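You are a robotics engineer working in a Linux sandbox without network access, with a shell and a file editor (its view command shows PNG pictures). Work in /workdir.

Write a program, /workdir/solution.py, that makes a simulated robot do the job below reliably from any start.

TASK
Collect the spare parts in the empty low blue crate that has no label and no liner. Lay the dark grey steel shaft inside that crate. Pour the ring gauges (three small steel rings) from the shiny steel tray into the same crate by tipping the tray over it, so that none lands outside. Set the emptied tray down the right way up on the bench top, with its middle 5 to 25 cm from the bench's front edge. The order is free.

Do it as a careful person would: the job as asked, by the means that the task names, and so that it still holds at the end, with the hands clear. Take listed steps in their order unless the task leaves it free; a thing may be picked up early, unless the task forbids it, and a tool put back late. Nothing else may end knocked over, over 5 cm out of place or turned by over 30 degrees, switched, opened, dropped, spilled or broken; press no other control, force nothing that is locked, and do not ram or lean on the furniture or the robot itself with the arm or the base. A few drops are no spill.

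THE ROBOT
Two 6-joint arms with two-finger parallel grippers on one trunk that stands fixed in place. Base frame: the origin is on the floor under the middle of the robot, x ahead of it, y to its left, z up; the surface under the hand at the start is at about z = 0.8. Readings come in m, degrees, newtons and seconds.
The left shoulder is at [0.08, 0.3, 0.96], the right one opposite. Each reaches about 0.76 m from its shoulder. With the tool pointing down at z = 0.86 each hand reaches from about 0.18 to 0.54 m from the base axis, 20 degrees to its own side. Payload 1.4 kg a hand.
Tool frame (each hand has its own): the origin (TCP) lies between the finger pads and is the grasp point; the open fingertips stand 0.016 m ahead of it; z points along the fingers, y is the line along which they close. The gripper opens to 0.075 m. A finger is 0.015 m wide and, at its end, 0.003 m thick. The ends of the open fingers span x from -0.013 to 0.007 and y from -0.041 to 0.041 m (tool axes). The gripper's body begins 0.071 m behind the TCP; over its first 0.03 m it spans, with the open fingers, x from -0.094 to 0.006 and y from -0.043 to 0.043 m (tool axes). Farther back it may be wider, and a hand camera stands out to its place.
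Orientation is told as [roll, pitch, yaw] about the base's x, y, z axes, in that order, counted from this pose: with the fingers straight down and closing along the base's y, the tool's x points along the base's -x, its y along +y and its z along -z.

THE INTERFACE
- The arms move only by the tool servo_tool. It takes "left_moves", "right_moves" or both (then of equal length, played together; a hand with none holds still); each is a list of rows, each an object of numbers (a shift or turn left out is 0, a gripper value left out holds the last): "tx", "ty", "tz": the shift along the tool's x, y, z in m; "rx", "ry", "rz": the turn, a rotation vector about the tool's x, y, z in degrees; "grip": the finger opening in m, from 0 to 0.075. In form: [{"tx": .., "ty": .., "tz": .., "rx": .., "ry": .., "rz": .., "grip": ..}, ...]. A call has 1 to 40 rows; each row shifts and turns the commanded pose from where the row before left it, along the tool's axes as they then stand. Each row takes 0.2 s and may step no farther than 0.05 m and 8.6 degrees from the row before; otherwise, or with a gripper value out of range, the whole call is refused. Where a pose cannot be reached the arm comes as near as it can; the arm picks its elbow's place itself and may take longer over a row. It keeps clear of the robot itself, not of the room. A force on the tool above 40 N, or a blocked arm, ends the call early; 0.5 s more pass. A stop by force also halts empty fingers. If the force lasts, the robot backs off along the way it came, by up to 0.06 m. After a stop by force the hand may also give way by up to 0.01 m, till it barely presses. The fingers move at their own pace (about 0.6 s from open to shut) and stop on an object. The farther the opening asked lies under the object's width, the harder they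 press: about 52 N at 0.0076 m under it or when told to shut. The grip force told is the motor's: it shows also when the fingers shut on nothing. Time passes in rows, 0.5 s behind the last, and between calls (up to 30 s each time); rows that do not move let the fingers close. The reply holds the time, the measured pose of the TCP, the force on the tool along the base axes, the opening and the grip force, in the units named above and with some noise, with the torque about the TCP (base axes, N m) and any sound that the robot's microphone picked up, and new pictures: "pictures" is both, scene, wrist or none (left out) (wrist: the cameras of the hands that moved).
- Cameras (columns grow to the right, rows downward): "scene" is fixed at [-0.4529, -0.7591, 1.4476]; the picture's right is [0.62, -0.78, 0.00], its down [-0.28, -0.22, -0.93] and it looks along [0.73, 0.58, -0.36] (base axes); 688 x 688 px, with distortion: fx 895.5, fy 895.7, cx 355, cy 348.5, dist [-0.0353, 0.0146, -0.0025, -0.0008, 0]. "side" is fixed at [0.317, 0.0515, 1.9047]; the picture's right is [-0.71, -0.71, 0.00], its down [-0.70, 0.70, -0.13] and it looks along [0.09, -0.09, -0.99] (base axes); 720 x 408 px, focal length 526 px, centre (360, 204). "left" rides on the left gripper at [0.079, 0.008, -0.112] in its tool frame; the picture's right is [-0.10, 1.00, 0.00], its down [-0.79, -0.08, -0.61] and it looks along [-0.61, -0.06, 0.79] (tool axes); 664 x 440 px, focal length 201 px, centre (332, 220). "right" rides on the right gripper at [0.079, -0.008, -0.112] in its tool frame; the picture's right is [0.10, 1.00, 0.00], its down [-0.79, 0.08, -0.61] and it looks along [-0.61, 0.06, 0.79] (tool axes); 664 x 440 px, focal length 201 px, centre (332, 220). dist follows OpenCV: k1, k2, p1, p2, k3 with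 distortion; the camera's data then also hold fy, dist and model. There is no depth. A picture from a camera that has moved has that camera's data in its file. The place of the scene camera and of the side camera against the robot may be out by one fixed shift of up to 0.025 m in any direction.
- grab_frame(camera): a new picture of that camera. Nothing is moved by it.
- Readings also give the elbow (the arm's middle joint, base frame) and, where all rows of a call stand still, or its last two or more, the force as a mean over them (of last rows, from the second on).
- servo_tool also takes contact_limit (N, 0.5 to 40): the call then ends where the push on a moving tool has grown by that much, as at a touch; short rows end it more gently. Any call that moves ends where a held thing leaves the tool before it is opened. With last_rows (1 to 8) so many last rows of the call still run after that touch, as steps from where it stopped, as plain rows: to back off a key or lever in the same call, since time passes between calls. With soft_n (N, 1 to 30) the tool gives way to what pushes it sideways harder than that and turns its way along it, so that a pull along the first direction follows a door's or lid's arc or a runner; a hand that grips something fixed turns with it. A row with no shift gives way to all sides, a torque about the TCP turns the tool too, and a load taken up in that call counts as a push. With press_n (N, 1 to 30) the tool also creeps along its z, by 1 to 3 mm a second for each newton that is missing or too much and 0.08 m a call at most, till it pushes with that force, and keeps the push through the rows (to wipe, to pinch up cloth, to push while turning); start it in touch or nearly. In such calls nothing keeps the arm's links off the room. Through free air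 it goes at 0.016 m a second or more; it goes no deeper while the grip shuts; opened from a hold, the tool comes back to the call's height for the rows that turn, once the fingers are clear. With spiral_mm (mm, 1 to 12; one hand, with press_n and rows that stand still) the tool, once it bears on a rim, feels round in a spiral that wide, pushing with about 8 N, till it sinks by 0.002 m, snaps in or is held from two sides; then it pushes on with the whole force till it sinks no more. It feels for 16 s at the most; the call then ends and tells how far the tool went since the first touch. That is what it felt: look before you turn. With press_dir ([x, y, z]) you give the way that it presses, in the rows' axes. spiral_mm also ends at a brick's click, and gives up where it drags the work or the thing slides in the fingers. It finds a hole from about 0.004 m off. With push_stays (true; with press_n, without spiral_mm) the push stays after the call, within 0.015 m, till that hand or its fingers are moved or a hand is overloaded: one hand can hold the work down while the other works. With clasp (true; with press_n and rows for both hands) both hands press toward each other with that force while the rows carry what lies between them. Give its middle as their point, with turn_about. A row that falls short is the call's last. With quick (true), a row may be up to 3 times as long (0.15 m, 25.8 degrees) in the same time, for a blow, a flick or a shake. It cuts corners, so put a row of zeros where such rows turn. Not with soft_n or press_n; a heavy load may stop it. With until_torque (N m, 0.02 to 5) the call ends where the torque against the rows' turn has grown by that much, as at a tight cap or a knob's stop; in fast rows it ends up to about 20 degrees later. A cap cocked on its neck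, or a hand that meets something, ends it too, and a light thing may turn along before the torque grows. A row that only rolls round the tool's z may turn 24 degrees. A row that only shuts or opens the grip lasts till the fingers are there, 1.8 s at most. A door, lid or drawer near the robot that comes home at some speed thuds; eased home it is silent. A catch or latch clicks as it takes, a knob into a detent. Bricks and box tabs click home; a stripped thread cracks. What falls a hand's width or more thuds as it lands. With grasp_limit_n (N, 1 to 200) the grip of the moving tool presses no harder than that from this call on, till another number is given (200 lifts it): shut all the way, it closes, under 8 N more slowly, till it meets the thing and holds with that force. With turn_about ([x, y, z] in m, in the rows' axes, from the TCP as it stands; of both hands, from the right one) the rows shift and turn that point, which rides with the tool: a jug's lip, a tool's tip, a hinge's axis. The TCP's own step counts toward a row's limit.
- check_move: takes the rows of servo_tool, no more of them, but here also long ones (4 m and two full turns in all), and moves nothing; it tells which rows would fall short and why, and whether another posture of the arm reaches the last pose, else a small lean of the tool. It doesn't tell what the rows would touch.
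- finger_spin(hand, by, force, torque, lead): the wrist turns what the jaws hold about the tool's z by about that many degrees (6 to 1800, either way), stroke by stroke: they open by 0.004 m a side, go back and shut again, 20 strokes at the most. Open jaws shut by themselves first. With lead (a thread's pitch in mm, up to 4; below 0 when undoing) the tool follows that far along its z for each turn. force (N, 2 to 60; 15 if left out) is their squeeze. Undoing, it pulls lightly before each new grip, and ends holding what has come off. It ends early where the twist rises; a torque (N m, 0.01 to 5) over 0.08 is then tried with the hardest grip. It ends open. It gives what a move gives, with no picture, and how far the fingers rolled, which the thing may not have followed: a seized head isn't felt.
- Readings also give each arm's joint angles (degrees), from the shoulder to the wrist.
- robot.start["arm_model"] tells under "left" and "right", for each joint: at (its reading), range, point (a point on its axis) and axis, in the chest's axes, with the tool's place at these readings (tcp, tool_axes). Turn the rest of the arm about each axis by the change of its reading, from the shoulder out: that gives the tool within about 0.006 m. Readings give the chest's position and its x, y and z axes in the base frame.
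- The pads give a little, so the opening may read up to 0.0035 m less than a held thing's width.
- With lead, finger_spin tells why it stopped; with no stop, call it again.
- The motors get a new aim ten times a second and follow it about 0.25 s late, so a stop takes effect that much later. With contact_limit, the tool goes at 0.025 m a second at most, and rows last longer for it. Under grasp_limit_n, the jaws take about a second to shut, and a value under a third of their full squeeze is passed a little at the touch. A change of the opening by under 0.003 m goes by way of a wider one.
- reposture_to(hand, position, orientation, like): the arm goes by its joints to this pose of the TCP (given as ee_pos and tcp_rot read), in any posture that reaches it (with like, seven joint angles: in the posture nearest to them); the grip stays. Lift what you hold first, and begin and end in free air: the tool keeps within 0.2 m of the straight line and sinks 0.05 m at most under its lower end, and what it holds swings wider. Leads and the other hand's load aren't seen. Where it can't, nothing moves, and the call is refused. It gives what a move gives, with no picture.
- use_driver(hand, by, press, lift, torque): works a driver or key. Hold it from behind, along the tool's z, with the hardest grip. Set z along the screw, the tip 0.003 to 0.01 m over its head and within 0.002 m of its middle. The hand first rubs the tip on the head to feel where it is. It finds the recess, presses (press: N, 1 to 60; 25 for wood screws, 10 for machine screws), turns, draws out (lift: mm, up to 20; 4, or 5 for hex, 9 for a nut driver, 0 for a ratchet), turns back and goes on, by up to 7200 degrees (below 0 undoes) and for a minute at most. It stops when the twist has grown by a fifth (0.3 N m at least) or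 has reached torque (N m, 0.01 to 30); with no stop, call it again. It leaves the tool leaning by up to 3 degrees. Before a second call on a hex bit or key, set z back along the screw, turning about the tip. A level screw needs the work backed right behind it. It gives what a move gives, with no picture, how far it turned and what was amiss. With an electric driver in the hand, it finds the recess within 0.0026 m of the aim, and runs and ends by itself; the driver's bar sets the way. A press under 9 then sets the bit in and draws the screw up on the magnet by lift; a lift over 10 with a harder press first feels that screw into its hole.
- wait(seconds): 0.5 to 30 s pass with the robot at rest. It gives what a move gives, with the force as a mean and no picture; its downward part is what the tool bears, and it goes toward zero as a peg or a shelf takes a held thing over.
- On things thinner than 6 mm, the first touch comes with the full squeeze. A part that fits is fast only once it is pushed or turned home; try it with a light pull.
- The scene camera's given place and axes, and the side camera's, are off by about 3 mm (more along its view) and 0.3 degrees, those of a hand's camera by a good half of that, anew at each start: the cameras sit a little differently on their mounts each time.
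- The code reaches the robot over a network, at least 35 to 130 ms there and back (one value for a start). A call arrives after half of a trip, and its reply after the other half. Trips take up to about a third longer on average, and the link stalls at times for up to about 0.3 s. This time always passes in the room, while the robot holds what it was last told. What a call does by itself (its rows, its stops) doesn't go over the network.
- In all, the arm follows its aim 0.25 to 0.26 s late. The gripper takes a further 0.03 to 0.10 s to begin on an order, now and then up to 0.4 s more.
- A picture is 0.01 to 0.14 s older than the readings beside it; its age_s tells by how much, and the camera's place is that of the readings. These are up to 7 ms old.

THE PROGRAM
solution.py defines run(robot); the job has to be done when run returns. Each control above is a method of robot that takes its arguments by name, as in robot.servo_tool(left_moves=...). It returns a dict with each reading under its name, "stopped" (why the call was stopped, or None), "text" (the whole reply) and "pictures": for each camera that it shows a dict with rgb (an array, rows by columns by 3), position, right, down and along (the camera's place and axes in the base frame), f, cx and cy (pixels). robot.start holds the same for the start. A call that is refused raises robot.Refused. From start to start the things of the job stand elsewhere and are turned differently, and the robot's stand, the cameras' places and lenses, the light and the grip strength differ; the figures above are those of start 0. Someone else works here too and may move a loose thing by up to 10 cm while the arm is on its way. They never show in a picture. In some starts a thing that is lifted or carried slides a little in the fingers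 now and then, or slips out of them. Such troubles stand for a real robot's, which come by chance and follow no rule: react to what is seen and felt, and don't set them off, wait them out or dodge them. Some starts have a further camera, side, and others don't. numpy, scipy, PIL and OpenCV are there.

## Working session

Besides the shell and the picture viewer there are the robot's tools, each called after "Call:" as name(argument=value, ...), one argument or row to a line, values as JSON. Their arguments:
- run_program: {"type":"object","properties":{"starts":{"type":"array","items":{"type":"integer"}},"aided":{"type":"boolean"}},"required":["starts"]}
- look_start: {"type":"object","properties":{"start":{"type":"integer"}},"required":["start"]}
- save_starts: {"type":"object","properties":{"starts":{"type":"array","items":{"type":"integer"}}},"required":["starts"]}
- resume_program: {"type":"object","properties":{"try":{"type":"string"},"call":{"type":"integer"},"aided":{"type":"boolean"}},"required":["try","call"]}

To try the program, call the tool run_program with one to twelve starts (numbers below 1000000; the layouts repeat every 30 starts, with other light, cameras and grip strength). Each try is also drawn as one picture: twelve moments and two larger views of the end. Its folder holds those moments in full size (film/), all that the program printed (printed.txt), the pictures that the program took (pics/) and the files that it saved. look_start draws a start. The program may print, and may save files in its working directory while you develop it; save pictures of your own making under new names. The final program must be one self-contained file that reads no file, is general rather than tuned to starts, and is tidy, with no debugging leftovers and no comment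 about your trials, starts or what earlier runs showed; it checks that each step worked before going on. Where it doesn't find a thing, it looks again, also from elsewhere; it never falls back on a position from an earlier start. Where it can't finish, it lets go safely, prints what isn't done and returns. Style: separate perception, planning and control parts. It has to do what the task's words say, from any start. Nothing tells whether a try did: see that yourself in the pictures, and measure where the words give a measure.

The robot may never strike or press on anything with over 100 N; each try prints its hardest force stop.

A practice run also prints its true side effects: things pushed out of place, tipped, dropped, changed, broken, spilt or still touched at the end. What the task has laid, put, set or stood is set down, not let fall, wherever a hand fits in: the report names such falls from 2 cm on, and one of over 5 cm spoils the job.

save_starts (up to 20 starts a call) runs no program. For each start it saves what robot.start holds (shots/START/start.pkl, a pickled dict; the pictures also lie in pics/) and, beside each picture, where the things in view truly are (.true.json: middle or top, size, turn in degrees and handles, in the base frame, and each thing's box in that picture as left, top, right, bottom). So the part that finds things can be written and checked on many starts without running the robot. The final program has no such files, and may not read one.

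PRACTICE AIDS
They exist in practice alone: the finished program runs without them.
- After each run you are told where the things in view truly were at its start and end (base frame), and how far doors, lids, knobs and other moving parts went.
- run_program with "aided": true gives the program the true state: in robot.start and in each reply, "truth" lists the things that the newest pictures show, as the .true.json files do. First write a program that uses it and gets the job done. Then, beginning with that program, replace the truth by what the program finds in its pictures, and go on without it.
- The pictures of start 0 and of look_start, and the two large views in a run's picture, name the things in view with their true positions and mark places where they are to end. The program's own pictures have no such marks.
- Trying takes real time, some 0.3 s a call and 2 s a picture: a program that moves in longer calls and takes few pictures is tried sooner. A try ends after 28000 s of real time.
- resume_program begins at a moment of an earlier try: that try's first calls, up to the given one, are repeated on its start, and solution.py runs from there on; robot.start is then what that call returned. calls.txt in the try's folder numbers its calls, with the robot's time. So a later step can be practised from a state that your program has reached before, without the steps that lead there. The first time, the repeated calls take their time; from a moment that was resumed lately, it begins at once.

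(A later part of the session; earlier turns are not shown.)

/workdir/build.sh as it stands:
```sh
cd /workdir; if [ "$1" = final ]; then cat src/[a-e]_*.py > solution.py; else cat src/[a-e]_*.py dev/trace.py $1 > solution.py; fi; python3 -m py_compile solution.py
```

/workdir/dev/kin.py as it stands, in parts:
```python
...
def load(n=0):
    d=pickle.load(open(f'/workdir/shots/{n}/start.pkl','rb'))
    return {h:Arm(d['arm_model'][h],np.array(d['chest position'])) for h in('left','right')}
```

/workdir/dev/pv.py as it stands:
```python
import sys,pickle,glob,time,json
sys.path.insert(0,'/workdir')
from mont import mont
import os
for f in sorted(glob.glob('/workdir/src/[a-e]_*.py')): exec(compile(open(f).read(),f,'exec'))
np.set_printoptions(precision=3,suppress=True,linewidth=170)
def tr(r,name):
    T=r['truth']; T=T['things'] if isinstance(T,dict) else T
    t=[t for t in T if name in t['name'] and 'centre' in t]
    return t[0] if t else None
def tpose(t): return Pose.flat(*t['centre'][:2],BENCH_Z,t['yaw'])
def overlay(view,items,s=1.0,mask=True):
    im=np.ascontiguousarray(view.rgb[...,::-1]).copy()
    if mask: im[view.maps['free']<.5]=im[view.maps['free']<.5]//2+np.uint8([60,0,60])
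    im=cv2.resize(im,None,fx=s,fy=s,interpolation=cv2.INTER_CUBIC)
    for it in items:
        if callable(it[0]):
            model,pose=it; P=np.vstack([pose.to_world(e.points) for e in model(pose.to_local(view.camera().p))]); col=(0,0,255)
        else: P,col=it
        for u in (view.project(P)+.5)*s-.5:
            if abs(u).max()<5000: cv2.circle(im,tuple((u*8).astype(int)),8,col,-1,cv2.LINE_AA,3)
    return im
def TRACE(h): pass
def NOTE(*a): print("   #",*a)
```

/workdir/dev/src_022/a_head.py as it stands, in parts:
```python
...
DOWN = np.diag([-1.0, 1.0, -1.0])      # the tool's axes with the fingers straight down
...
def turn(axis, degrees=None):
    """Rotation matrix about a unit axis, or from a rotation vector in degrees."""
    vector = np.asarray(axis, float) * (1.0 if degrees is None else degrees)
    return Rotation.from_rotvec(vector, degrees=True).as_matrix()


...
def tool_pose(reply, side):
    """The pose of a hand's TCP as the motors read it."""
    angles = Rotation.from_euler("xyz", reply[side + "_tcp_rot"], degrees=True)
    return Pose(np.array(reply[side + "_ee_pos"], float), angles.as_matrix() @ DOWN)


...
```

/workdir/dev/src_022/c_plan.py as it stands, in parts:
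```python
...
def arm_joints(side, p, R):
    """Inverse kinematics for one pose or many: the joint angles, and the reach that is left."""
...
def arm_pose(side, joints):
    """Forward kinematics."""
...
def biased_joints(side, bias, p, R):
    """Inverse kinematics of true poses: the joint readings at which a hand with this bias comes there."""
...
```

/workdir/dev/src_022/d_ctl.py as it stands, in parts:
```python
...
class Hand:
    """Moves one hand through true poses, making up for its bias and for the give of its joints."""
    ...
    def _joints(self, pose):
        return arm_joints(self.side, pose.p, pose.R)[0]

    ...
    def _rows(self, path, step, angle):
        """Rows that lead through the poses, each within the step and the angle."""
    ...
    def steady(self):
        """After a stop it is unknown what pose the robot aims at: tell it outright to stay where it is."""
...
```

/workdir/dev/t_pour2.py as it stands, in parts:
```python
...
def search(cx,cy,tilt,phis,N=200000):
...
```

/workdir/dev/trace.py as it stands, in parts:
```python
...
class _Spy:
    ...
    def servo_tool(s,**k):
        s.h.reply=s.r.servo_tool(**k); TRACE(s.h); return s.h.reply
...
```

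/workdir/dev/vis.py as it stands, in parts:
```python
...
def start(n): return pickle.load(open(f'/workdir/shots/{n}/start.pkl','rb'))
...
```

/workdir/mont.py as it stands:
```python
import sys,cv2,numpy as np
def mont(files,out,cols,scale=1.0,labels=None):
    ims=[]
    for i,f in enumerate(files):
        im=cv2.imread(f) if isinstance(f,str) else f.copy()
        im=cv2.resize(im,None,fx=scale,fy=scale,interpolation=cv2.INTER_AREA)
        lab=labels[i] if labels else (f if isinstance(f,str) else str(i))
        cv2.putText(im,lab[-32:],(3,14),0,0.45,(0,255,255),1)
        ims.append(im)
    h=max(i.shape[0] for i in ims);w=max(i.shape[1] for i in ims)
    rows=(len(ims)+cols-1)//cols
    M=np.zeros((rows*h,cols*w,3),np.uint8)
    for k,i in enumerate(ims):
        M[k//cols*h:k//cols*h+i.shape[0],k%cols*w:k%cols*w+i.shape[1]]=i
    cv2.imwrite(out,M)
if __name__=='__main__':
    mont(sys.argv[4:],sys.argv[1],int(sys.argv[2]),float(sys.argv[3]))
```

View /tmp/a.png

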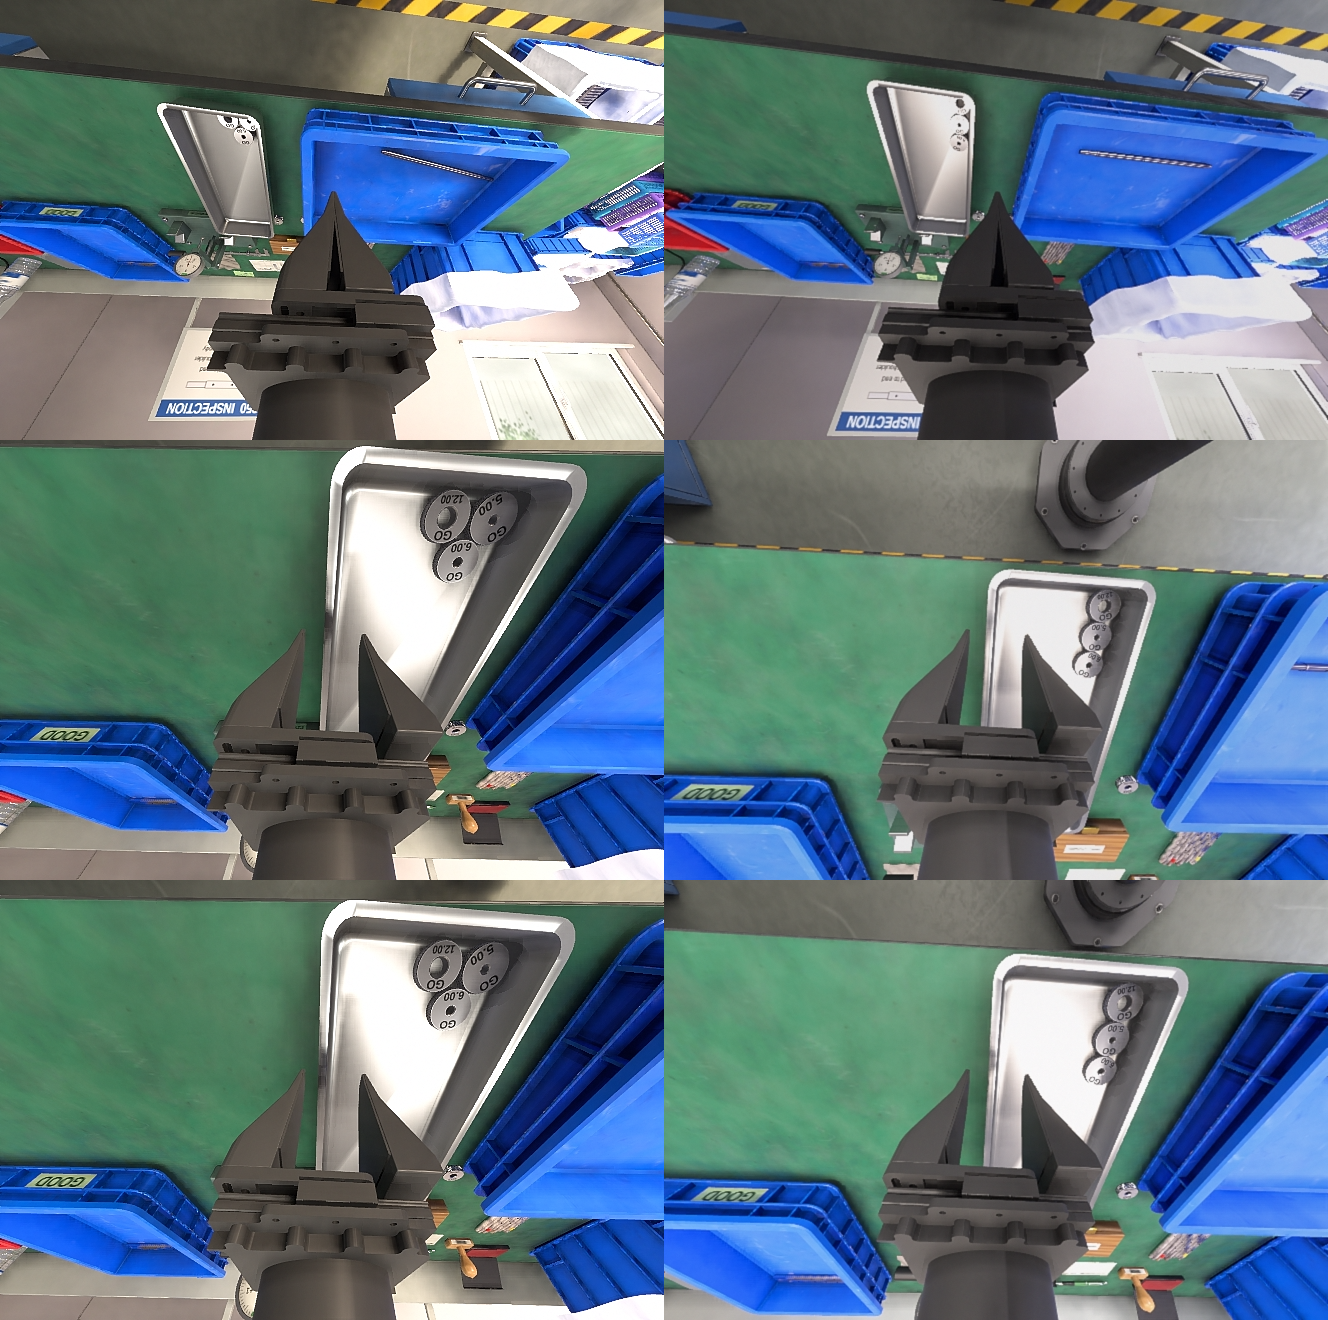

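```bash
cd /workdir; grep -h -B4 -A1 'was blocked' runs/*/trace.txt | grep -v ' l p=.*op=0.0 ' | cut -c1-260; echo; grep -h 'out of reach' runs/023_start170/trace.txt | cut -c100-400; echo; grep -h 'miss empty' runs/01[3-9]*/trace.txt runs/02*/trace.txt | sort | uniq -c; echo; python3 - <<'E'
import glob,re
for f in sorted(glob.glob('/workdir/runs/0[12]*/trace.txt')):
    best=(0,'')
    for l in open(f):
        m=re.search(r'F=\[(.*?)\]',l)
        if m:
            F=sum(float(a)**2 for a in m.group(1).split(','))**.5
            if F>best[0]: best=(F,l.strip()[:140])
    if best[0]>19: print(f.split('/')[3],round(best[0]),best[1])
E
```

```text
t=105.3 r p=[0.636 0.078 1.009] z=[ 0.8   0.53 -0.27] lag=[ -3  -4 -76] F=[11.5, 7.7, -3.5] op=0.0029 q=[32, 48, 63, -8, 88, 1]  
t=106.5 r p=[0.616 0.063 1.03 ] z=[ 0.83  0.55 -0.07] lag=[  2   0 -77] F=[8.6, 5.5, -4.1] op=0.0029 q=[32, 40, 83, -31, 88, 2]  
t=107.8 r p=[0.602 0.054 1.028] z=[0.83 0.55 0.06] lag=[  5   2 -79] F=[8.3, 5.1, -5.4] op=0.0029 q=[32, 38, 94, -48, 88, 2]  
t=108.8 r p=[0.59  0.048 1.038] z=[0.82 0.54 0.19] lag=[  8   5 -70] F=[8.5, 5.3, -6.5] op=0.0029 q=[32, 38, 100, -61, 88, 2]  
t=110.3 r p=[0.58  0.04  0.994] z=[0.83 0.55 0.13] lag=[  10    7 -112] F=[0.5, 0.3, -1.8] op=0.0029 q=[32, 40, 105, -65, 88, 0] stopped in row 2 (right hand): the arm was blocked; the commanded pose is now the measured one stops so far: 1 | stopped in row 2 (
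# SETBACK in tip_tray the right hand stopped: stopped in row 2 (right hand): the arm was blocked; the commanded pose is now the measured one
# >> put_back
--
# shaft [0.495 0.4   0.805]/12.2
t=21.2 l p=[0.497 0.398 0.872] z=[ 0.05  0.   -1.  ] lag=[ 5 -2 34] F=[1.7, -0.1, 7.3] op=0.0359 q=[-12, 51, 56, 69, 90, -3]  the left forearm leant on something, up to 17 N
t=22.4 l p=[0.5   0.4   0.867] z=[ 0.06  0.01 -1.  ] lag=[15  0 61] F=[-9.8, -2.4, 12.2] op=0.0359 q=[-12, 51, 57, 68, 91, -3]  the left forearm leant on something, up to 25 N
t=23.4 l p=[0.501 0.401 0.862] z=[ 0.06  0.01 -1.  ] lag=[28  2 81] F=[-10.0, -2.8, 16.4] op=0.0359 q=[-12, 51, 58, 66, 91, -3]  the left forearm leant on something, up to 33 N | hardest press of base, trunk or arm so far: 33 N
t=24.7 l p=[0.5   0.4   0.871] z=[ 0.07  0.01 -1.  ] lag=[ 40   3 109] F=[-3.4, -0.6, 2.8] op=0.0359 q=[-12, 50, 58, 67, 91, -3] stopped in row 2 (left hand): the arm was blocked (forearm on something outside); the commanded pose is now the measured one the le
# SETBACK in take_shaft the left hand stopped: stopped in row 2 (left hand): the arm was blocked (forearm on something outside); the commanded pose is now the measured one
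# SETBACK in lay_shaft the left hand stopped: stopped in row 2 (left hand): the arm was blocked (forearm on something outside); the commanded pose is now the measured one
# >> put_back
--
t=46.0 l p=[0.513 0.402 0.869] z=[ 0.09  0.02 -1.  ] lag=[20  3 17] F=[-5.2, -1.3, 5.3] op=0.0361 q=[-12, 52, 54, 67, 90, -3]  the left forearm leant on something, up to 16 N | hardest press of base, trunk or arm so far: 38 N | stops so far: 1
t=47.2 l p=[0.515 0.403 0.864] z=[ 0.11  0.02 -0.99] lag=[44  6 39] F=[-5.6, -2.9, 9.5] op=0.0361 q=[-12, 52, 56, 65, 90, -3]  the left forearm leant on something, up to 15 N | hardest press of base, trunk or arm so far: 38 N | stops so far: 1
t=48.4 l p=[0.514 0.403 0.861] z=[ 0.1   0.02 -0.99] lag=[67 10 53] F=[-2.6, -2.6, 13.9] op=0.0361 q=[-12, 52, 57, 64, 90, -3]  the left forearm leant on something, up to 20 N | hardest press of base, trunk or arm so far: 38 N | stops so far: 1
t=49.4 l p=[0.512 0.402 0.858] z=[ 0.09  0.02 -1.  ] lag=[88 13 62] F=[-1.9, -1.4, 16.3] op=0.0361 q=[-12, 53, 56, 65, 90, -3]  the left forearm leant on something, up to 24 N | hardest press of base, trunk or arm so far: 38 N | stops so far: 1
t=50.8 l p=[0.526 0.404 0.863] z=[ 0.17  0.04 -0.99] lag=[128  20 103] F=[-4.5, -0.1, 0.7] op=0.0361 q=[-12, 51, 58, 60, 90, -3] stopped in row 4 (left hand): the arm was blocked (forearm on something outside); the commanded pose is now the measured one the le
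# SETBACK in take_shaft the left hand stopped: stopped in row 4 (left hand): the arm was blocked (forearm on something outside); the commanded pose is now the measured one
# SETBACK in lay_shaft the left hand stopped: stopped in row 4 (left hand): the arm was blocked (forearm on something outside); the commanded pose is now the measured one
# >> put_back
--
# crate [ 0.517 -0.047  0.8  ]/-0.4
t=139.2 r p=[0.611 0.003 1.007] z=[ 0.66  0.37 -0.66] lag=[ -8 -12 -53] F=[-8.6, -4.8, -9.7] op=0.0027 q=[28, 47, 45, 33, 89, 1]  stops so far: 1, the hardest at 40 N
# miss loaded 16
t=141.1 r p=[0.637 0.013 0.984] z=[ 0.73  0.39 -0.56] lag=[ -14  -19 -102] F=[0.9, 1.3, -2.4] op=0.0027 q=[28, 48, 54, 17, 89, -1] stopped in row 4 (right hand): the arm was blocked; the commanded pose is now the measured one stops so far: 2, the hardest at 40
# SETBACK in tip_tray a move of the right hand ended badly (stopped in row 4 (right hand): the arm was blocked; the commanded pose is now the measured one)
# >> recover

7 q=[-16, 65, 41, 77, 92, -14]  right hand out of reach, approached as far as the arm can: row 1 (row 1: the arm can't take that pose from this posture; short by 0.0 m and 3.0 degrees) | stops so far: 1, the hardest at 40 N

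      2 # miss empty 17
      1 # miss empty 19
      1 # miss empty 20
      1 # miss empty 25
      1 # miss empty 27

013_start122 21 t=105.9 r p=[0.628 0.066 1.015] z=[ 0.76  0.5  -0.42] lag=[ -8 -11 -57] F=[-15.8, -10.5, -9.4] op=0.0026 q=[32, 51, 46, 17, 88, 2]
013_start131 20 t=117.4 r p=[ 0.543 -0.085  1.011] z=[ 0.49  0.21 -0.84] lag=[ -7 -12 -23] F=[-14.2, -7.7, -11.8] op=0.0028 q=[23, 40, 48, 58, 89, -1]
015_start123 20 t=100.7 r p=[0.573 0.008 1.014] z=[ 0.63  0.38 -0.67] lag=[-10 -16 -38] F=[-15.0, -8.5, -10.9] op=0.0029 q=[32, 45, 44, 43, 91, -2]
015_start126 19 t=101.6 r p=[ 0.512 -0.024  0.996] z=[ 0.45  0.27 -0.85] lag=[ -7 -13 -22] F=[-13.1, -9.3, -10.7] op=0.0028 q=[32, 44, 43, 62, 94, 2]
016_start124 20 t=140.4 r p=[0.555 0.048 1.014] z=[ 0.58  0.41 -0.7 ] lag=[ -8 -15 -37] F=[-14.3, -10.4, -10.3] op=0.0032 q=[34, 48, 40, 44, 87, -1]
016_start129 19 t=136.8 r p=[ 0.551 -0.076  1.005] z=[ 0.51  0.23 -0.83] lag=[ -9 -12 -25] F=[-13.9, -6.4, -11.7] op=0.0026 q=[24, 45, 39, 63, 89, 2]
018_start151 20 t=157.9 r p=[0.582 0.01  1.05 ] z=[ 0.68  0.41 -0.61] lag=[ -7  -9 -27] F=[-15.3, -8.7, -10.2] op=0.0028 q=[30, 43, 42, 41, 88, -2]  heard: 
018_start154 20 t=146.8 r p=[0.579 0.016 1.018] z=[ 0.62  0.38 -0.68] lag=[ -8 -13 -38] F=[-14.0, -8.4, -12.0] op=0.0026 q=[30, 48, 39, 43, 86, -1]
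018_start156 19 t=129.6 r p=[ 0.552 -0.004  1.004] z=[ 0.57  0.35 -0.74] lag=[-10 -15 -33] F=[-13.8, -8.8, -10.4] op=0.0031 q=[32, 44, 45, 50, 93, 0]
023_start170 33 t=119.0 r p=[ 0.491 -0.442  0.839] z=[-0.14 -0.02 -0.99] lag=[  2  -4 -13] F=[-31.3, 7.4, -7.7] op=0.0027 q=[-16, 64, 39, 79, 92, -14]  stop
023_start175 19 t=87.3 r p=[ 0.535 -0.081  0.998] z=[ 0.5   0.22 -0.84] lag=[-11 -12 -26] F=[-14.1, -6.4, -11.3] op=0.0028 q=[25, 40, 50, 57, 92, 4]
023_start178 19 t=105.3 r p=[ 0.595 -0.028  1.034] z=[ 0.68  0.36 -0.64] lag=[-11  -6 -25] F=[-14.7, -7.9, -9.9] op=0.0028 q=[26, 45, 41, 45, 88, 2]  heard:
```

```bash
cd /workdir; cat dev/sim.py | head -80; cat dev/t_drop2.py; cat dev/ed.py; python3 - <<'E'
import pickle,glob
f=sorted(glob.glob('/workdir/shots/*/start.pkl'))[0]
s=pickle.load(open(f,'rb'))
for j in s['arm_model']['right']['joints'] if 'joints' in s['arm_model']['right'] else [s['arm_model']['right']]: print(j)
E
```

```text
# offline dry run of the planner on recorded scenes with moved things
from pv import *
import copy
SC='/workdir/dev/scenes.pkl'
if not os.path.exists(SC):
    out={}
    for f in sorted(glob.glob('/workdir/runs/00[79]*/log.pkl')):
        n=int(f.split('start')[1].split('/')[0])
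        log=pickle.load(open(f,'rb')); V=[View(r,s,np.zeros(6)) for s,b,r,*_ in log[:2]]; s=Scene(); s.add(*V); s.views=[]; out[n]=(s.__dict__,V[0].bias,V[1].bias)
    pickle.dump(out,open(SC,'wb'))
class FH(Hand):
    def __init__(s,side,bias,job):
        s.side,s.bias,s.job,s.give,s.trail=side,bias,job,np.zeros(6),[]; s.aim=survey_pose(side,VIEWPOINTS[0]); s.op=0;s.load=None
    pose=property(lambda s:s.aim@bias_pose(s.bias)); opening=property(lambda s:s.op)
    def _arrive(s,p): s.job.worst('miss',-np.linalg.norm(s.pose.p-p.p))
    def _rows(s,path,step,angle):
        s.cur=getattr(s,'cur',None) or s.aim
        return Hand._rows(s,path,step,angle)
    def _send(s,rows,**k):
        s.job.worst('rows',-len(rows)/1000)
        for r in rows:
            s.op=r.get('grip',s.op)
            if 'tx' in r: s.cur=s.cur@Pose(np.array([r['tx'],r['ty'],r['tz']]),turn([r['rx'],r['ry'],r['rz']]))
            T=s.cur@bias_pose(s.bias); P=T.to_world(hand_points(s.op)); sc=s.job.scene
            if s.trail and s.load is not None: P=np.vstack([P,(T@s.load[0]).to_world(s.load[1])]); s.job.worst('bench',(P[:,2].min()-.8) if T.p[2]>.87 else 1)
            s.job.worst('crate',sc.crate_gap(P,True).min()); s.job.worst('clutter',sc.clutter_gap(np.vstack([P,motor_points(s.side,T.p,T.R)])).min())
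    def take(s,a,b,name):
        s.op=.005; s.trail=[s.pose]; sc=s.job.scene
        s.load=(s.pose.inverse()@sc.shaft,SHAFT_POINTS) if name=='shaft' else (s.pose.inverse()@sc.tray,TRAY_POINTS)
        s.job.info.append(f"lean{np.degrees(np.arccos(-s.pose.R[2,2])):.0f}")
    def release(s,o):
        if s.side=='right': t=s.pose@s.load[0]; s.job.scene.tray=Pose.flat(*t.p[:2],.8,t.yaw); s.job.info.append(f"depth{s.job.scene.edge.depth(t.p):.2f}/{t.yaw:.0f}")
        s.trail=[]; s.op=o
    def there_and_back(s,out,back):
        lips=[s.job.scene.crate.to_local((p@s.load[0]).to_world(box_corners((-.155,.155),(0,),(.045,)))) for p in out]; lips=[l[np.argmin(l[:,2])] for l in lips]
        s.job.info.append(f"lip{lips[3].round(2)}..{lips[-1][2]:.2f}"); Hand.there_and_back(s,out,back)
    def look(s): return None
class FJ(Job):
    def __init__(s,scene,bl,br): s.scene=scene; s.hands={'left':FH('left',bl,s),'right':FH('right',br,s)}; s.w={}; s.info=[]
    def worst(s,k,v): s.w[k]=min(s.w.get(k,9),v)
    def look(s,h): return None
    def crate_has_moved(s,h,l): return False
    def tray_hold(s,h,g,m): return Pose(np.zeros(3),turn(Y,s.slide))@g
    def home(s):
        for h in s.hands.values(): s.withdraw(h); s.travel(h,survey_pose(h.side,VIEWPOINTS[0]),0.)
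import pv
def one(arg):
    n,seed,again=arg; d,bl,br=pickle.load(open(SC,'rb'))[n]; sc=Scene(); sc.__dict__=d; rng=np.random.default_rng(seed*1000+n)
    J=FJ(sc,bl,br); J.slide=0
    if seed:
        for name,pts in(('shaft',SHAFT_POINTS),('tray',TRAY_POINTS)):
            for _ in range(300):
                p=getattr(sc,name); q=Pose.flat(*(p.p+rng.uniform(.02,.1)*heading(rng.uniform(0,360))),p.yaw+rng.uniform(-15,15)); W=q.to_world(pts)
                if outside_by(sc.crate.to_local(W),CRATE_RIM).min()>.005 and sc.clutter.distance(W,False).min()>.003 and sc.edge.depth(q.p)>.05: setattr(sc,name,q); break
    sc.shaft_in=lambda v,e:sc.shaft; pv.find_tray=lambda v,e:sc.tray
    tag=f"{n}/{seed} s{sc.shaft.p[:2].round(2)} t{sc.tray.p[:2].round(2)}"
    for step in (J.lay_shaft,J.pour_rings)+((J.pour_rings,) if again else ()):
        try: step(); J.home()
        except Setback as e: J.info.append('!!'+str(e)); break
    return tag+' '+' '.join(J.info)+' '+' '.join(f"{k}{v*1000:.0f}" for k,v in J.w.items())
if __name__=='__main__':
    from multiprocessing import Pool
    ns=[n for n in pickle.load(open(SC,'rb')) if n>=90 or n%30>11]
    for l in Pool(os.cpu_count()).imap(one,[(n,int(s),len(sys.argv)>2) for s in sys.argv[1].split(',') for n in ns]): print(l)

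# test only: let go of the tray once, at a chosen waypoint, to exercise the recovery
_carry=Hand.carry; _N={'left':0,'right':0}; PLAN={}
def carry(self,path,*a):
    for pose in path:
        _carry(self,[pose],*a); _N[self.side]+=1
        if _N[self.side]==PLAN.get(self.side):
            NOTE('TEST DROP',self.side,self.pose.p); print('test drop',_N[self.side],STACK[-1],self.pose.p)
            self.robot.servo_tool(**{self.side+'_moves':[{'grip':.016},{},{'grip':0.}]}); self._send([{}])
Hand.carry=carry
_run=run
def run(robot):
    k=int(robot.start['pictures']['left']['rgb'].sum())
    PLAN.update(right=(4,6,9,14,17)[k%5]); _run(robot)
def edit(f,pairs):
    f='/workdir/'+f; s=open(f).read()
    for a,b in pairs:
        if isinstance(a,tuple): i=s.index(a[0]); a=s[i:s.index(a[1],i)]
        assert s.count(a)==1,(s.count(a),a); s=s.replace(a,b)
    open(f,'w').write(s)
{'at': [-0.16, 26.85, 0.0, 93.27, 59.84, 89.66, -0.27], 'range': [[-148.0, 173.0], [-88.0, 118.0], [0.0, 0.0], [2.0, 175.0], [-88.0, 88.0], [2.0, 178.0], [-118.0, 118.0]], 'point': [[0.06, -0.3, -0.0409], [0.08, -0.3, 0.0], [0.08, -0.3, 0.0], [0.1992, -0.3004, 0.2355], [0.4413, -0.301, 0.1645], [0.4808, -0.3012, 0.0905], [0.4413, -0.3009, 0.0552]], 'axis': [[0.0, 0.0, 1.0], [0.0028, 1.0, 0.0], [0.0, 0.0, 0.0], [0.0028, 1.0, 0.0], [0.0028, 1.0, 0.0], [-1.0, 0.0028, -0.0007], [0.0007, 0.006, -1.0]], 'slides': [False, False, False, False, False, False, False], 'tcp': [0.3974, -0.3002, -0.0759], 'tool_axes': [[-1.0, -0.0019, -0.0007], [-0.0019, 1.0, 0.006], [0.0007, 0.006, -1.0]]}
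```

```bash
cd /workdir/dev; grep 'scene crate' ../runs/023_start170/trace.txt | head -3; cat > s41.py <<'E'
from pv import *
L=pickle.load(open('/workdir/runs/023_start170/log.pkl','rb'))
for i in (6,9,15):
    n,b,r,st,S=L[i]; print('bias before',b,r['right_joint angles'], arm_joints('right',*(lambda p:(p.p,p.R))(tool_pose(r,'right'))))
b=np.array([0.8,5.2,-1.9,.003,0,-.001])
for lean in (-12,-10,-8):
  for dz in (0.02,0):
    A=turn(Z,-1.1)@turn(Y,-lean)@DOWN
    print(lean,dz,*biased_joints('right',b,np.array([0.481,-0.436,0.824+dz]),A))
E
PYTHONPATH=.:$PYTHONPATH python3 s41.py; python3 - <<'E'
import glob,re
out=[]
for f in sorted(glob.glob('/workdir/runs/0[12]*/trace.txt')):
    for l in open(f):
        m=re.search(r'lag=\[(.*?)\].*op=(\S+) q=\[(.*?)\]',l)
        if m:
            q=list(map(int,m.group(3).split(',')))
            if q[1]>=60 and float(m.group(2))>0.02: out.append((q[2],f.split('/')[3],l.strip()[:135]))
for o in sorted(out)[:40]: print(o[1],o[2])
E
```

```text
# scene crate [ 0.521 -0.05   0.8  ]/-0.5 tray [ 0.513 -0.368  0.8  ]/-0.2 shaft [0.447 0.253 0.805]/-18.2 rings 0 True bias [array([1.3, 4.7, 0.1]), array([ 1. ,  5.4, -0.4])]
# scene crate [ 0.519 -0.049  0.8  ]/-0.5 tray [ 0.511 -0.369  0.8  ]/0.1 shaft [ 0.458 -0.001  0.819]/79.7 rings 0 True bias [array([1.4, 5.2, 0.6]), array([ 0.7,  5.8, -0.3])]
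# scene crate [ 0.517 -0.049  0.8  ]/-0.7 tray [ 0.519 -0.369  0.8  ]/-1.1 shaft [ 0.455 -0.002  0.819]/79.4 rings 0 True bias [array([1.3, 5.2, 0.6]), array([ 0.8,  5.7, -0.1])]
bias before [ 0.739  5.82  -0.283  0.    -0.003 -0.002] [-16.1, 48.0, 0.0, 60.1, 77.0, 93.0, -15.5] (array([-16.112,  47.847,  60.249,  76.896,  92.95 , -15.557]), np.float64(0.04187777622104588))
bias before [ 0.84   5.719 -0.117  0.003 -0.001 -0.002] [-16.0, 45.8, 0.0, 62.3, 73.1, 91.9, -15.0] (array([-16.044,  45.789,  62.345,  73.122,  91.888, -14.946]), np.float64(0.0456810732974256))
bias before [ 0.785  5.671  0.042  0.005 -0.001 -0.001] [-16.7, 44.1, 0.0, 65.0, 72.2, 91.8, -15.1] (array([-16.717,  44.034,  65.08 ,  72.162,  91.795, -15.118]), np.float64(0.05088022207682835))
-12 0.02 [-15.846  66.582  34.588  85.253  92.155 -12.771] 0.008498612064581024
-12 0 [-15.846  66.527  39.243  80.654  92.155 -12.771] 0.012704178935853405
-10 0.02 [-16.004  62.474  42.027  79.979  91.679 -12.978] 0.015616959361217986
-10 0 [-16.004  62.899  45.756  75.825  91.679 -12.978] 0.019980942542040303
-8 0.02 [-16.167  59.108  47.98   75.452  91.191 -13.174] 0.022834418108526044
-8 0 [-16.167  59.792  51.24   71.508  91.191 -13.174] 0.027350899652120897
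023_start170 t=76.5 r p=[ 0.505 -0.445  0.841] z=[-0.1  -0.03 -0.99] lag=[27 -9  1] F=[-9.4, 1.7, -2.5] op=0.0398 q=[-16, 66, 36, 78, 92, -14]
018_start152 t=105.8 r p=[ 0.488 -0.384  0.842] z=[-0.13 -0.   -0.99] lag=[-1 -4  4] F=[-10.9, 2.1, -0.3] op=0.0398 q=[-10, 65, 38, 84, 91, -8]
023_start172 t=76.6 r p=[ 0.487 -0.434  0.845] z=[-0.07 -0.   -1.  ] lag=[ 1 -2  3] F=[2.4, -1.7, 0.8] op=0.0401 q=[-15, 64, 39, 82, 92, -19]
018_start152 t=107.0 r p=[ 0.488 -0.379  0.825] z=[-0.14 -0.   -0.99] lag=[ 0 -3  5] F=[-8.5, 0.2, 0.7] op=0.0398 q=[-10, 66, 40, 81, 91, -8]
023_start170 t=78.0 r p=[ 0.482 -0.437  0.823] z=[-0.2   0.   -0.98] lag=[29 -9 -4] F=[9.5, -2.6, -1.3] op=0.0399 q=[-16, 66, 40, 80, 92, -13]
023_start170 t=79.0 r p=[ 0.482 -0.436  0.823] z=[-0.2   0.   -0.98] lag=[29 -9 -4] F=[2.4, -1.1, -0.4] op=0.04 q=[-16, 66, 40, 80, 92, -13]
019_start161 t=124.7 r p=[ 0.481 -0.386  0.843] z=[-0.17  0.01 -0.99] lag=[ 2 -2  3] F=[-9.9, 1.7, 0.2] op=0.0401 q=[-11, 64, 41, 84, 90, -10]
023_start170 t=115.6 r p=[ 0.49  -0.436  0.825] z=[-0.15  0.01 -0.99] lag=[0 1 4] F=[2.5, -2.1, 0.8] op=0.0399 q=[-16, 65, 41, 77, 91, -13]  stops s
023_start170 t=90.4 r p=[ 0.492 -0.441  0.824] z=[-0.15 -0.01 -0.99] lag=[11 -4 11] F=[0.9, -0.5, -0.2] op=0.0357 q=[-16, 65, 41, 77, 92, -14]  righ
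023_start170 t=91.5 r p=[ 0.492 -0.441  0.824] z=[-0.15 -0.01 -0.99] lag=[11 -4 11] F=[1.1, -0.7, -0.8] op=0.0357 q=[-16, 65, 41, 77, 92, -14]  stop
023_start170 t=92.3 r p=[ 0.492 -0.442  0.824] z=[-0.15 -0.01 -0.99] lag=[0 0 0] F=[-0.6, 1.2, -0.2] op=0.0357 q=[-16, 65, 41, 77, 92, -14]  stops s
023_start170 t=114.4 r p=[ 0.485 -0.437  0.842] z=[-0.14  0.01 -0.99] lag=[-1  1  2] F=[-14.1, 4.5, -1.0] op=0.0399 q=[-16, 62, 42, 78, 91, -15]  st
023_start170 t=165.0 r p=[ 0.491 -0.442  0.822] z=[-0.14 -0.01 -0.99] lag=[ 1 -3  8] F=[4.8, -1.3, 3.4] op=0.0356 q=[-16, 65, 42, 75, 92, -14]  stop
013_start131 t=99.7 r p=[ 0.483 -0.41   0.843] z=[-0.14  0.01 -0.99] lag=[0 0 3] F=[-11.3, 3.3, -1.0] op=0.0401 q=[-14, 63, 43, 81, 90, -12]
023_start172 t=77.9 r p=[ 0.486 -0.432  0.824] z=[-0.08  0.   -1.  ] lag=[ 0 -2  5] F=[-8.0, 0.8, 0.0] op=0.0401 q=[-15, 64, 43, 78, 92, -18]
013_start122 t=80.0 r p=[ 0.488 -0.381  0.844] z=[-0.12  0.   -0.99] lag=[0 0 4] F=[-10.4, 2.3, -0.8] op=0.0399 q=[-10, 62, 44, 80, 90, -8]
013_start131 t=100.9 r p=[ 0.484 -0.41   0.826] z=[-0.14  0.01 -0.99] lag=[1 0 6] F=[3.1, -0.7, 1.9] op=0.0401 q=[-14, 64, 44, 78, 90, -12]
013_start131 t=69.7 r p=[ 0.487 -0.379  0.843] z=[-0.14  0.01 -0.99] lag=[-1  1  4] F=[-10.7, 2.3, -0.7] op=0.0401 q=[-10, 62, 44, 80, 90, -9]
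019_start161 t=125.9 r p=[ 0.477 -0.383  0.823] z=[-0.19  0.01 -0.98] lag=[-1 -2  3] F=[11.6, -3.4, 1.5] op=0.0398 q=[-11, 64, 45, 80, 90, -10]
019_start161 t=126.8 r p=[ 0.477 -0.383  0.823] z=[-0.19  0.01 -0.98] lag=[-4 -2  1] F=[-3.3, -0.8, 1.2] op=0.04 q=[-11, 64, 45, 80, 90, -10]
019_start161 t=127.8 r p=[ 0.478 -0.383  0.823] z=[-0.19  0.   -0.98] lag=[-7 -2  0] F=[-0.2, -0.4, 0.7] op=0.04 q=[-11, 64, 45, 80, 90, -10]
019_start161 t=128.7 r p=[ 0.484 -0.381  0.824] z=[-0.16  0.   -0.99] lag=[-3 -1  0] F=[8.3, -2.1, -0.4] op=0.04 q=[-11, 64, 45, 79, 90, -10]
023_start170 t=187.8 r p=[ 0.478 -0.439  0.841] z=[-0.15  0.01 -0.99] lag=[-1 -2  0] F=[-11.6, 3.4, -1.6] op=0.0399 q=[-17, 61, 45, 77, 91, -14]  st
013_start131 t=70.8 r p=[ 0.491 -0.381  0.827] z=[-0.13  0.   -0.99] lag=[2 1 7] F=[-2.2, 0.8, 1.4] op=0.0401 q=[-10, 63, 46, 77, 90, -9]
019_start161 t=84.3 r p=[ 0.485 -0.384  0.845] z=[-0.13  0.   -0.99] lag=[1 1 4] F=[-13.0, 2.6, -0.1] op=0.0401 q=[-11, 61, 46, 79, 90, -10]
023_start170 t=189.0 r p=[ 0.481 -0.436  0.824] z=[-0.15  0.01 -0.99] lag=[-2 -2  1] F=[0.7, -1.0, 0.1] op=0.0399 q=[-16, 62, 46, 74, 91, -13]  stop
013_start131 t=71.6 r p=[ 0.49  -0.381  0.823] z=[-0.13 -0.   -0.99] lag=[4 1 7] F=[12.5, -2.7, 2.9] op=0.0401 q=[-10, 62, 48, 75, 90, -9]
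019_start161 t=85.5 r p=[ 0.485 -0.381  0.826] z=[-0.14  0.   -0.99] lag=[2 1 7] F=[-9.7, 1.8, 1.1] op=0.0401 q=[-11, 62, 48, 76, 90, -10]
023_start175 t=71.2 r p=[ 0.485 -0.332  0.843] z=[-0.1  -0.   -0.99] lag=[0 0 3] F=[-12.1, 2.1, -0.5] op=0.0402 q=[-4, 60, 48, 78, 92, -2]
013_start122 t=81.3 r p=[ 0.489 -0.382  0.823] z=[-0.1  -0.   -0.99] lag=[0 0 3] F=[-1.6, 0.2, 1.1] op=0.0399 q=[-10, 62, 49, 75, 90, -8]
023_start175 t=72.3 r p=[ 0.486 -0.331  0.825] z=[-0.11  0.   -0.99] lag=[ 1 -1  5] F=[-8.0, 0.8, 0.2] op=0.0402 q=[-4, 62, 50, 76, 91, -2]
013_start121 t=131.7 r p=[ 0.44  -0.455  0.826] z=[-0.2   0.01 -0.98] lag=[ 2 -3  7] F=[-0.3, -0.6, 0.7] op=0.04 q=[-20, 61, 52, 78, 92, -19]
013_start121 t=132.5 r p=[ 0.44  -0.455  0.824] z=[-0.2   0.01 -0.98] lag=[ 4 -4  6] F=[7.9, -5.2, 3.0] op=0.0397 q=[-20, 60, 54, 77, 92, -19]
```

```bash
cd /workdir; grep -n ' 7[0-9]\.[0-9] s\| 8[0-2]\.[0-9] s' runs/023_start170/calls.txt; echo; grep ' 20[0-5]\.[0-9] s\| 19[0-9]\.[0-9] s' runs/023_start170/calls.txt; echo; grep ' 1[12][0-9]\.[0-9] s' runs/023_start180/calls.txt; cat > dev/t_reach.py <<'E'

def run(robot):
    h=Hand(robot,'right'); h.robot=robot
    def show(tag):
        r=h.reply; print(tag,'aim',h._joints(h.aim).round(1),'q',np.delete(r['right_joint angles'],2),'F',r['right_ft_force'],'T',r['right_wrist_torque'],r['stopped'],[l for l in r['text'].split('\n') if not l.startswith(('left_','right_','chest','time_s'))])
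    h.steady(); show('sync'); home=h.aim
    for q in ([62,44,78],[63,42,80],[64,39,82],[66,36,84],[66.6,34.6,85.3],[67,32,86],[68,30,78],[68,28,72]):
        goal=arm_pose('right',[-15.8,*q,92.1,-12.8])
        for g in (goal,home):
            h.give=np.zeros(6); rows=h._rows([g],0.015,8)
            if g is goal: print(robot.check_move(right_moves=rows)['text'][:200])
            h.reply=robot.servo_tool(right_moves=rows); show('out' if g is goal else '  back')
E
sh build.sh dev/t_reach.py
```

```text
38:38 71.5 s servo_tool
39:39 72.3 s servo_tool
40:40 76.5 s servo_tool
41:41 78.0 s servo_tool
42:42 79.0 s servo_tool
43:43 80.4 s servo_tool
44:44 82.1 s servo_tool

112 190.4 s servo_tool
113 192.1 s servo_tool
114 193.4 s servo_tool
115 195.0 s servo_tool
116 196.1 s wait
117 196.9 s reposture_to
118 197.6 s reposture_to
119 198.7 s wait
120 199.5 s reposture_to
121 200.5 s servo_tool
122 203.4 s servo_tool
123 204.2 s servo_tool
124 205.0 s servo_tool

62 110.9 s servo_tool
63 112.3 s servo_tool
64 114.0 s servo_tool
65 115.4 s servo_tool
66 116.5 s wait
67 117.3 s reposture_to
68 118.2 s reposture_to
69 119.3 s wait
70 120.1 s reposture_to
71 121.6 s servo_tool
72 124.1 s servo_tool
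73 124.9 s servo_tool
74 125.8 s servo_tool
```

Call:
resume_program(
  try="023_start170",
  call=39,
)

```text
start 170: the program ran to its end; ended at 100 s after 26 calls; force stops 0; side effects: none; picture: runs/024_start170/film.png
truly, at the start (base frame, m): dark steel shaft middle [0.464, 0.248, 0.805], turned -18.0 degrees; empty low crate top [0.525, -0.05, 0.814], turned 0.0 degrees; steel wash tray middle [0.52, -0.37, 0.822], turned 0.0 degrees; empty low crate middle [0.525, -0.05, 0.837], turned 0.0 degrees; 12 mm GO ring gauge middle [0.428, -0.37, 0.809], turned -90.0 degrees; 6 mm GO ring gauge middle [0.52, -0.37, 0.809], turned -90.0 degrees; 5 mm GO ring gauge middle [0.474, -0.37, 0.809], turned -90.0 degrees; front of the inspection bench top [0.515, -0.6, 0.8], turned -90.0 degrees; 8 mm GO ring gauge middle [0.685, -0.335, 0.805], turned -103.0 degrees; 10 mm GO ring gauge middle [0.685, -0.255, 0.805], turned -78.0 degrees; left bench drawer middle [0.543, 0.13, 0.652], slid to 0.0 (shut 0.0, open 0.34); magnifying glass middle [0.53, 0.18, 0.628], turned -80.0 degrees; steel shaft middle [0.736, 0.25, 0.819], turned -90.0 degrees; steel shaft middle [0.746, 0.248, 0.819], turned -90.0 degrees; steel shaft middle [0.756, 0.251, 0.819], turned -90.0 degrees; steel shaft middle [0.766, 0.251, 0.819], turned -90.0 degrees
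truly, at the end (base frame, m): dark steel shaft middle [0.465, 0.003, 0.819], turned 80.0 degrees; empty low crate top [0.525, -0.05, 0.814], turned 0.0 degrees; steel wash tray middle [0.52, -0.37, 0.822], turned 0.0 degrees; empty low crate middle [0.525, -0.05, 0.837], turned 0.0 degrees; 12 mm GO ring gauge middle [0.428, -0.37, 0.809], turned -90.0 degrees; 6 mm GO ring gauge middle [0.52, -0.37, 0.809], turned -90.0 degrees; 5 mm GO ring gauge middle [0.474, -0.37, 0.809], turned -90.0 degrees; front of the inspection bench top [0.515, -0.6, 0.8], turned -90.0 degrees; 8 mm GO ring gauge middle [0.685, -0.335, 0.805], turned -103.0 degrees; dial plunger middle [0.725, -0.53, 0.874], slid to -0.0 (shut 0.0, open 0.008); 10 mm GO ring gauge middle [0.685, -0.255, 0.805], turned -78.0 degrees; dial arm middle [0.738, -0.534, 0.925], turned to -0.0 degrees (shut 0.0, open 100.0); lid of the gauge case middle [0.829, -0.3, 0.824], turned to -0.0 degrees (shut 0.0, open 105.0); wooden gauge case middle [0.83, -0.3, 0.81], turned -90.0 degrees
truly, parts that move: left bench drawer slides from 0 (shut) to 340 (open) mm: 0 at the start, 0 to 0 on the way, 0 at the end; dial needle turns from 0 (shut) to 576 (open) degrees: -0.1 at the start, -0.1 to -0.1 on the way, -0.1 at the end; dial plunger slides from 0 (shut) to 8 (open) mm: -0 at the start, -0 to -0 on the way, -0 at the end; dial arm turns from 0 (shut) to 100 (open) degrees: -0 at the start, -0 to -0 on the way, -0 at the end; lid of the gauge case turns from 0 (shut) to 105 (open) degrees: -0 at the start, -0 to -0 on the way, -0 at the end; sliding jaw of the caliper slides from 0 (shut) to 130 (open) mm: 20 at the start, 20 to 20 on the way, 20 at the end
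   40.4  79.4  92.6 -13. ] F [-13.6, 3.6, -2.2] T [-0.13, -0.27, 0.03] None ["right joints allow a turn about the tool's z of: [130.0, -100.0]"]
  back aim [-16.1  47.7  60.8  76.5  92.9 -15.5] q [-16.   48.2  60.5  76.9  92.8 -15.1] F [10.1, -2.9, 1.0] T [0.02, 0.03, -0.01] None ["right joints allow a turn about the tool's z of: [140.0, -100.0]"]
every row is in reach
out aim [-15.8  66.   36.   84.   92.1 -12.8] q [-15.8  63.7  40.   79.2  92.5 -13.1] F [-10.0, 2.3, -1.8] T [-0.12, -0.34, 0.07] None ["right joints allow a turn about the tool's z of: [130.0, -100.0]"]
  back aim [-16.1  47.7  60.8  76.5  92.9 -15.5] q [-16.1  48.4  60.4  76.7  92.6 -15.1] F [9.8, -2.0, 1.2] T [-0.01, 0.08, -0.03] None ["right joints allow a turn about the tool's z of: [140.0, -100.0]"]
every row is in reach
out aim [-15.8  66.6  34.6  85.3  92.1 -12.8] q [-15.9  65.   36.4  78.4  92.3 -13.3] F [-15.4, 5.2, -3.0] T [-0.25, -0.7, 0.06] None ["right joints allow a turn about the tool's z of: [130.0, -100.0]"]
  back aim [-16.1  47.7  60.8  76.5  92.9 -15.5] q [-16.   48.8  59.6  77.   92.5 -15.2] F [9.1, -2.8, 0.5] T [0.07, 0.03, -0.08] None ["right joints allow a turn about the tool's z of: [140.0, -100.0]"]
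every row is in reach
out aim [-15.8  67.   32.   86.   92.1 -12.8] q [-16.   66.3  32.1  78.2  92.3 -13. ] F [-14.1, 3.9, -2.8] T [-0.28, -0.88, 0.03] None ["right joints allow a turn about the tool's z of: [130.0, -100.0]"]
  back aim [-16.1  47.7  60.8  76.5  92.9 -15.5] q [-15.9  48.9  59.8  77.7  92.6 -15.1] F [10.7, -3.1, 1.2] T [0.1, 0.02, -0.07] None ["right joints allow a turn about the tool's z of: [140.0, -100.0]"]
every row is in reach
out aim [-15.8  68.   30.   78.   92.1 -12.8] q [-16.   67.4  29.6  75.9  92.3 -12.9] F [-14.4, 4.1, -2.1] T [-0.19, -0.33, -0.02] None ["right joints allow a turn about the tool's z of: [130.0, -100.0]"]
  back aim [-16.1  47.7  60.8  76.5  92.9 -15.5] q [-16.   48.6  59.   77.4  92.5 -15.4] F [5.3, -0.8, 2.2] T [0.03, 0.01, -0.06] None ["right joints allow a turn about the tool's z of: [140.0, -100.0]"]
every row is in reach
out aim [-15.8  68.   28.   72.   92.1 -12.8] q [-15.8  68.6  25.1  73.2  92.3 -13.2] F [-10.9, 2.5, -1.5] T [-0.05, -0.07, 0.03] None ["right joints allow a turn about the tool's z of: [130.0, -100.0]"]
  back aim [-16.1  47.7  60.8  76.5  92.9 -15.5] q [-15.9  49.   58.6  77.5  92.6 -15.1] F [10.1, -1.8, 1.3] T [0.1, 0.03, 0.02] None ["right joints allow a turn about the tool's z of: [140.0, -100.0]"]
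```

```bash
cd /workdir; ls runs/024_start170/film; cut -c1-190 runs/024_start170/printed.txt | head -12; python3 -c "
import cv2,glob,numpy as np
f=sorted(glob.glob('runs/024_start170/film/*'))
a=[cv2.resize(cv2.imread(x)[60:330,250:520],None,fx=1.5,fy=1.5,interpolation=cv2.INTER_CUBIC) for x in f]
cv2.imwrite('/tmp/a.png',np.vstack([np.hstack(a[i:i+4]) for i in (0,4,8)]))"
```

```text
00_0s.png
01_6s.png
02_25s.png
03_30s.png
04_42s.png
05_48s.png
06_60s.png
07_67s.png
08_78s.png
09_84s.png
10_95s.png
11_100s.png
sync aim [-16.1  47.7  60.8  76.5  92.9 -15.5] q [-16.   47.8  60.4  76.5  93.  -15.5] F [2.5, -0.5, 0.5] T [-0.04, -0.01, -0.01] None []
every row is in reach
out aim [-15.8  62.   44.   78.   92.1 -12.8] q [-15.8  61.6  43.9  77.8  92.7 -13.2] F [-11.4, 2.9, -0.2] T [-0.05, -0.04, 0.06] None ["right joints allow a turn about the tool's z of: [130
  back aim [-16.1  47.7  60.8  76.5  92.9 -15.5] q [-15.9  48.8  60.4  77.   92.7 -14.8] F [10.3, -4.0, -0.2] T [0.04, 0.1, -0.03] None ["right joints allow a turn about the tool's z of: [14
every row is in reach
out aim [-15.8  63.   42.   80.   92.1 -12.8] q [-15.8  62.2  43.5  79.1  92.4 -13.3] F [-12.6, 4.1, -1.5] T [-0.05, -0.03, 0.03] None ["right joints allow a turn about the tool's z of: [130
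  back aim [-16.1  47.7  60.8  76.5  92.9 -15.5] q [-16.   48.7  60.   77.2  92.8 -15.3] F [8.1, -1.1, 0.8] T [0.05, 0.05, -0.04] None ["right joints allow a turn about the tool's z of: [140
every row is in reach
out aim [-15.8  64.   39.   82.   92.1 -12.8] q [-15.8  63.   40.4  79.4  92.6 -13. ] F [-13.6, 3.6, -2.2] T [-0.13, -0.27, 0.03] None ["right joints allow a turn about the tool's z of: [130
  back aim [-16.1  47.7  60.8  76.5  92.9 -15.5] q [-16.   48.2  60.5  76.9  92.8 -15.1] F [10.1, -2.9, 1.0] T [0.02, 0.03, -0.01] None ["right joints allow a turn about the tool's z of: [14
every row is in reach
out aim [-15.8  66.   36.   84.   92.1 -12.8] q [-15.8  63.7  40.   79.2  92.5 -13.1] F [-10.0, 2.3, -1.8] T [-0.12, -0.34, 0.07] None ["right joints allow a turn about the tool's z of: [130
```

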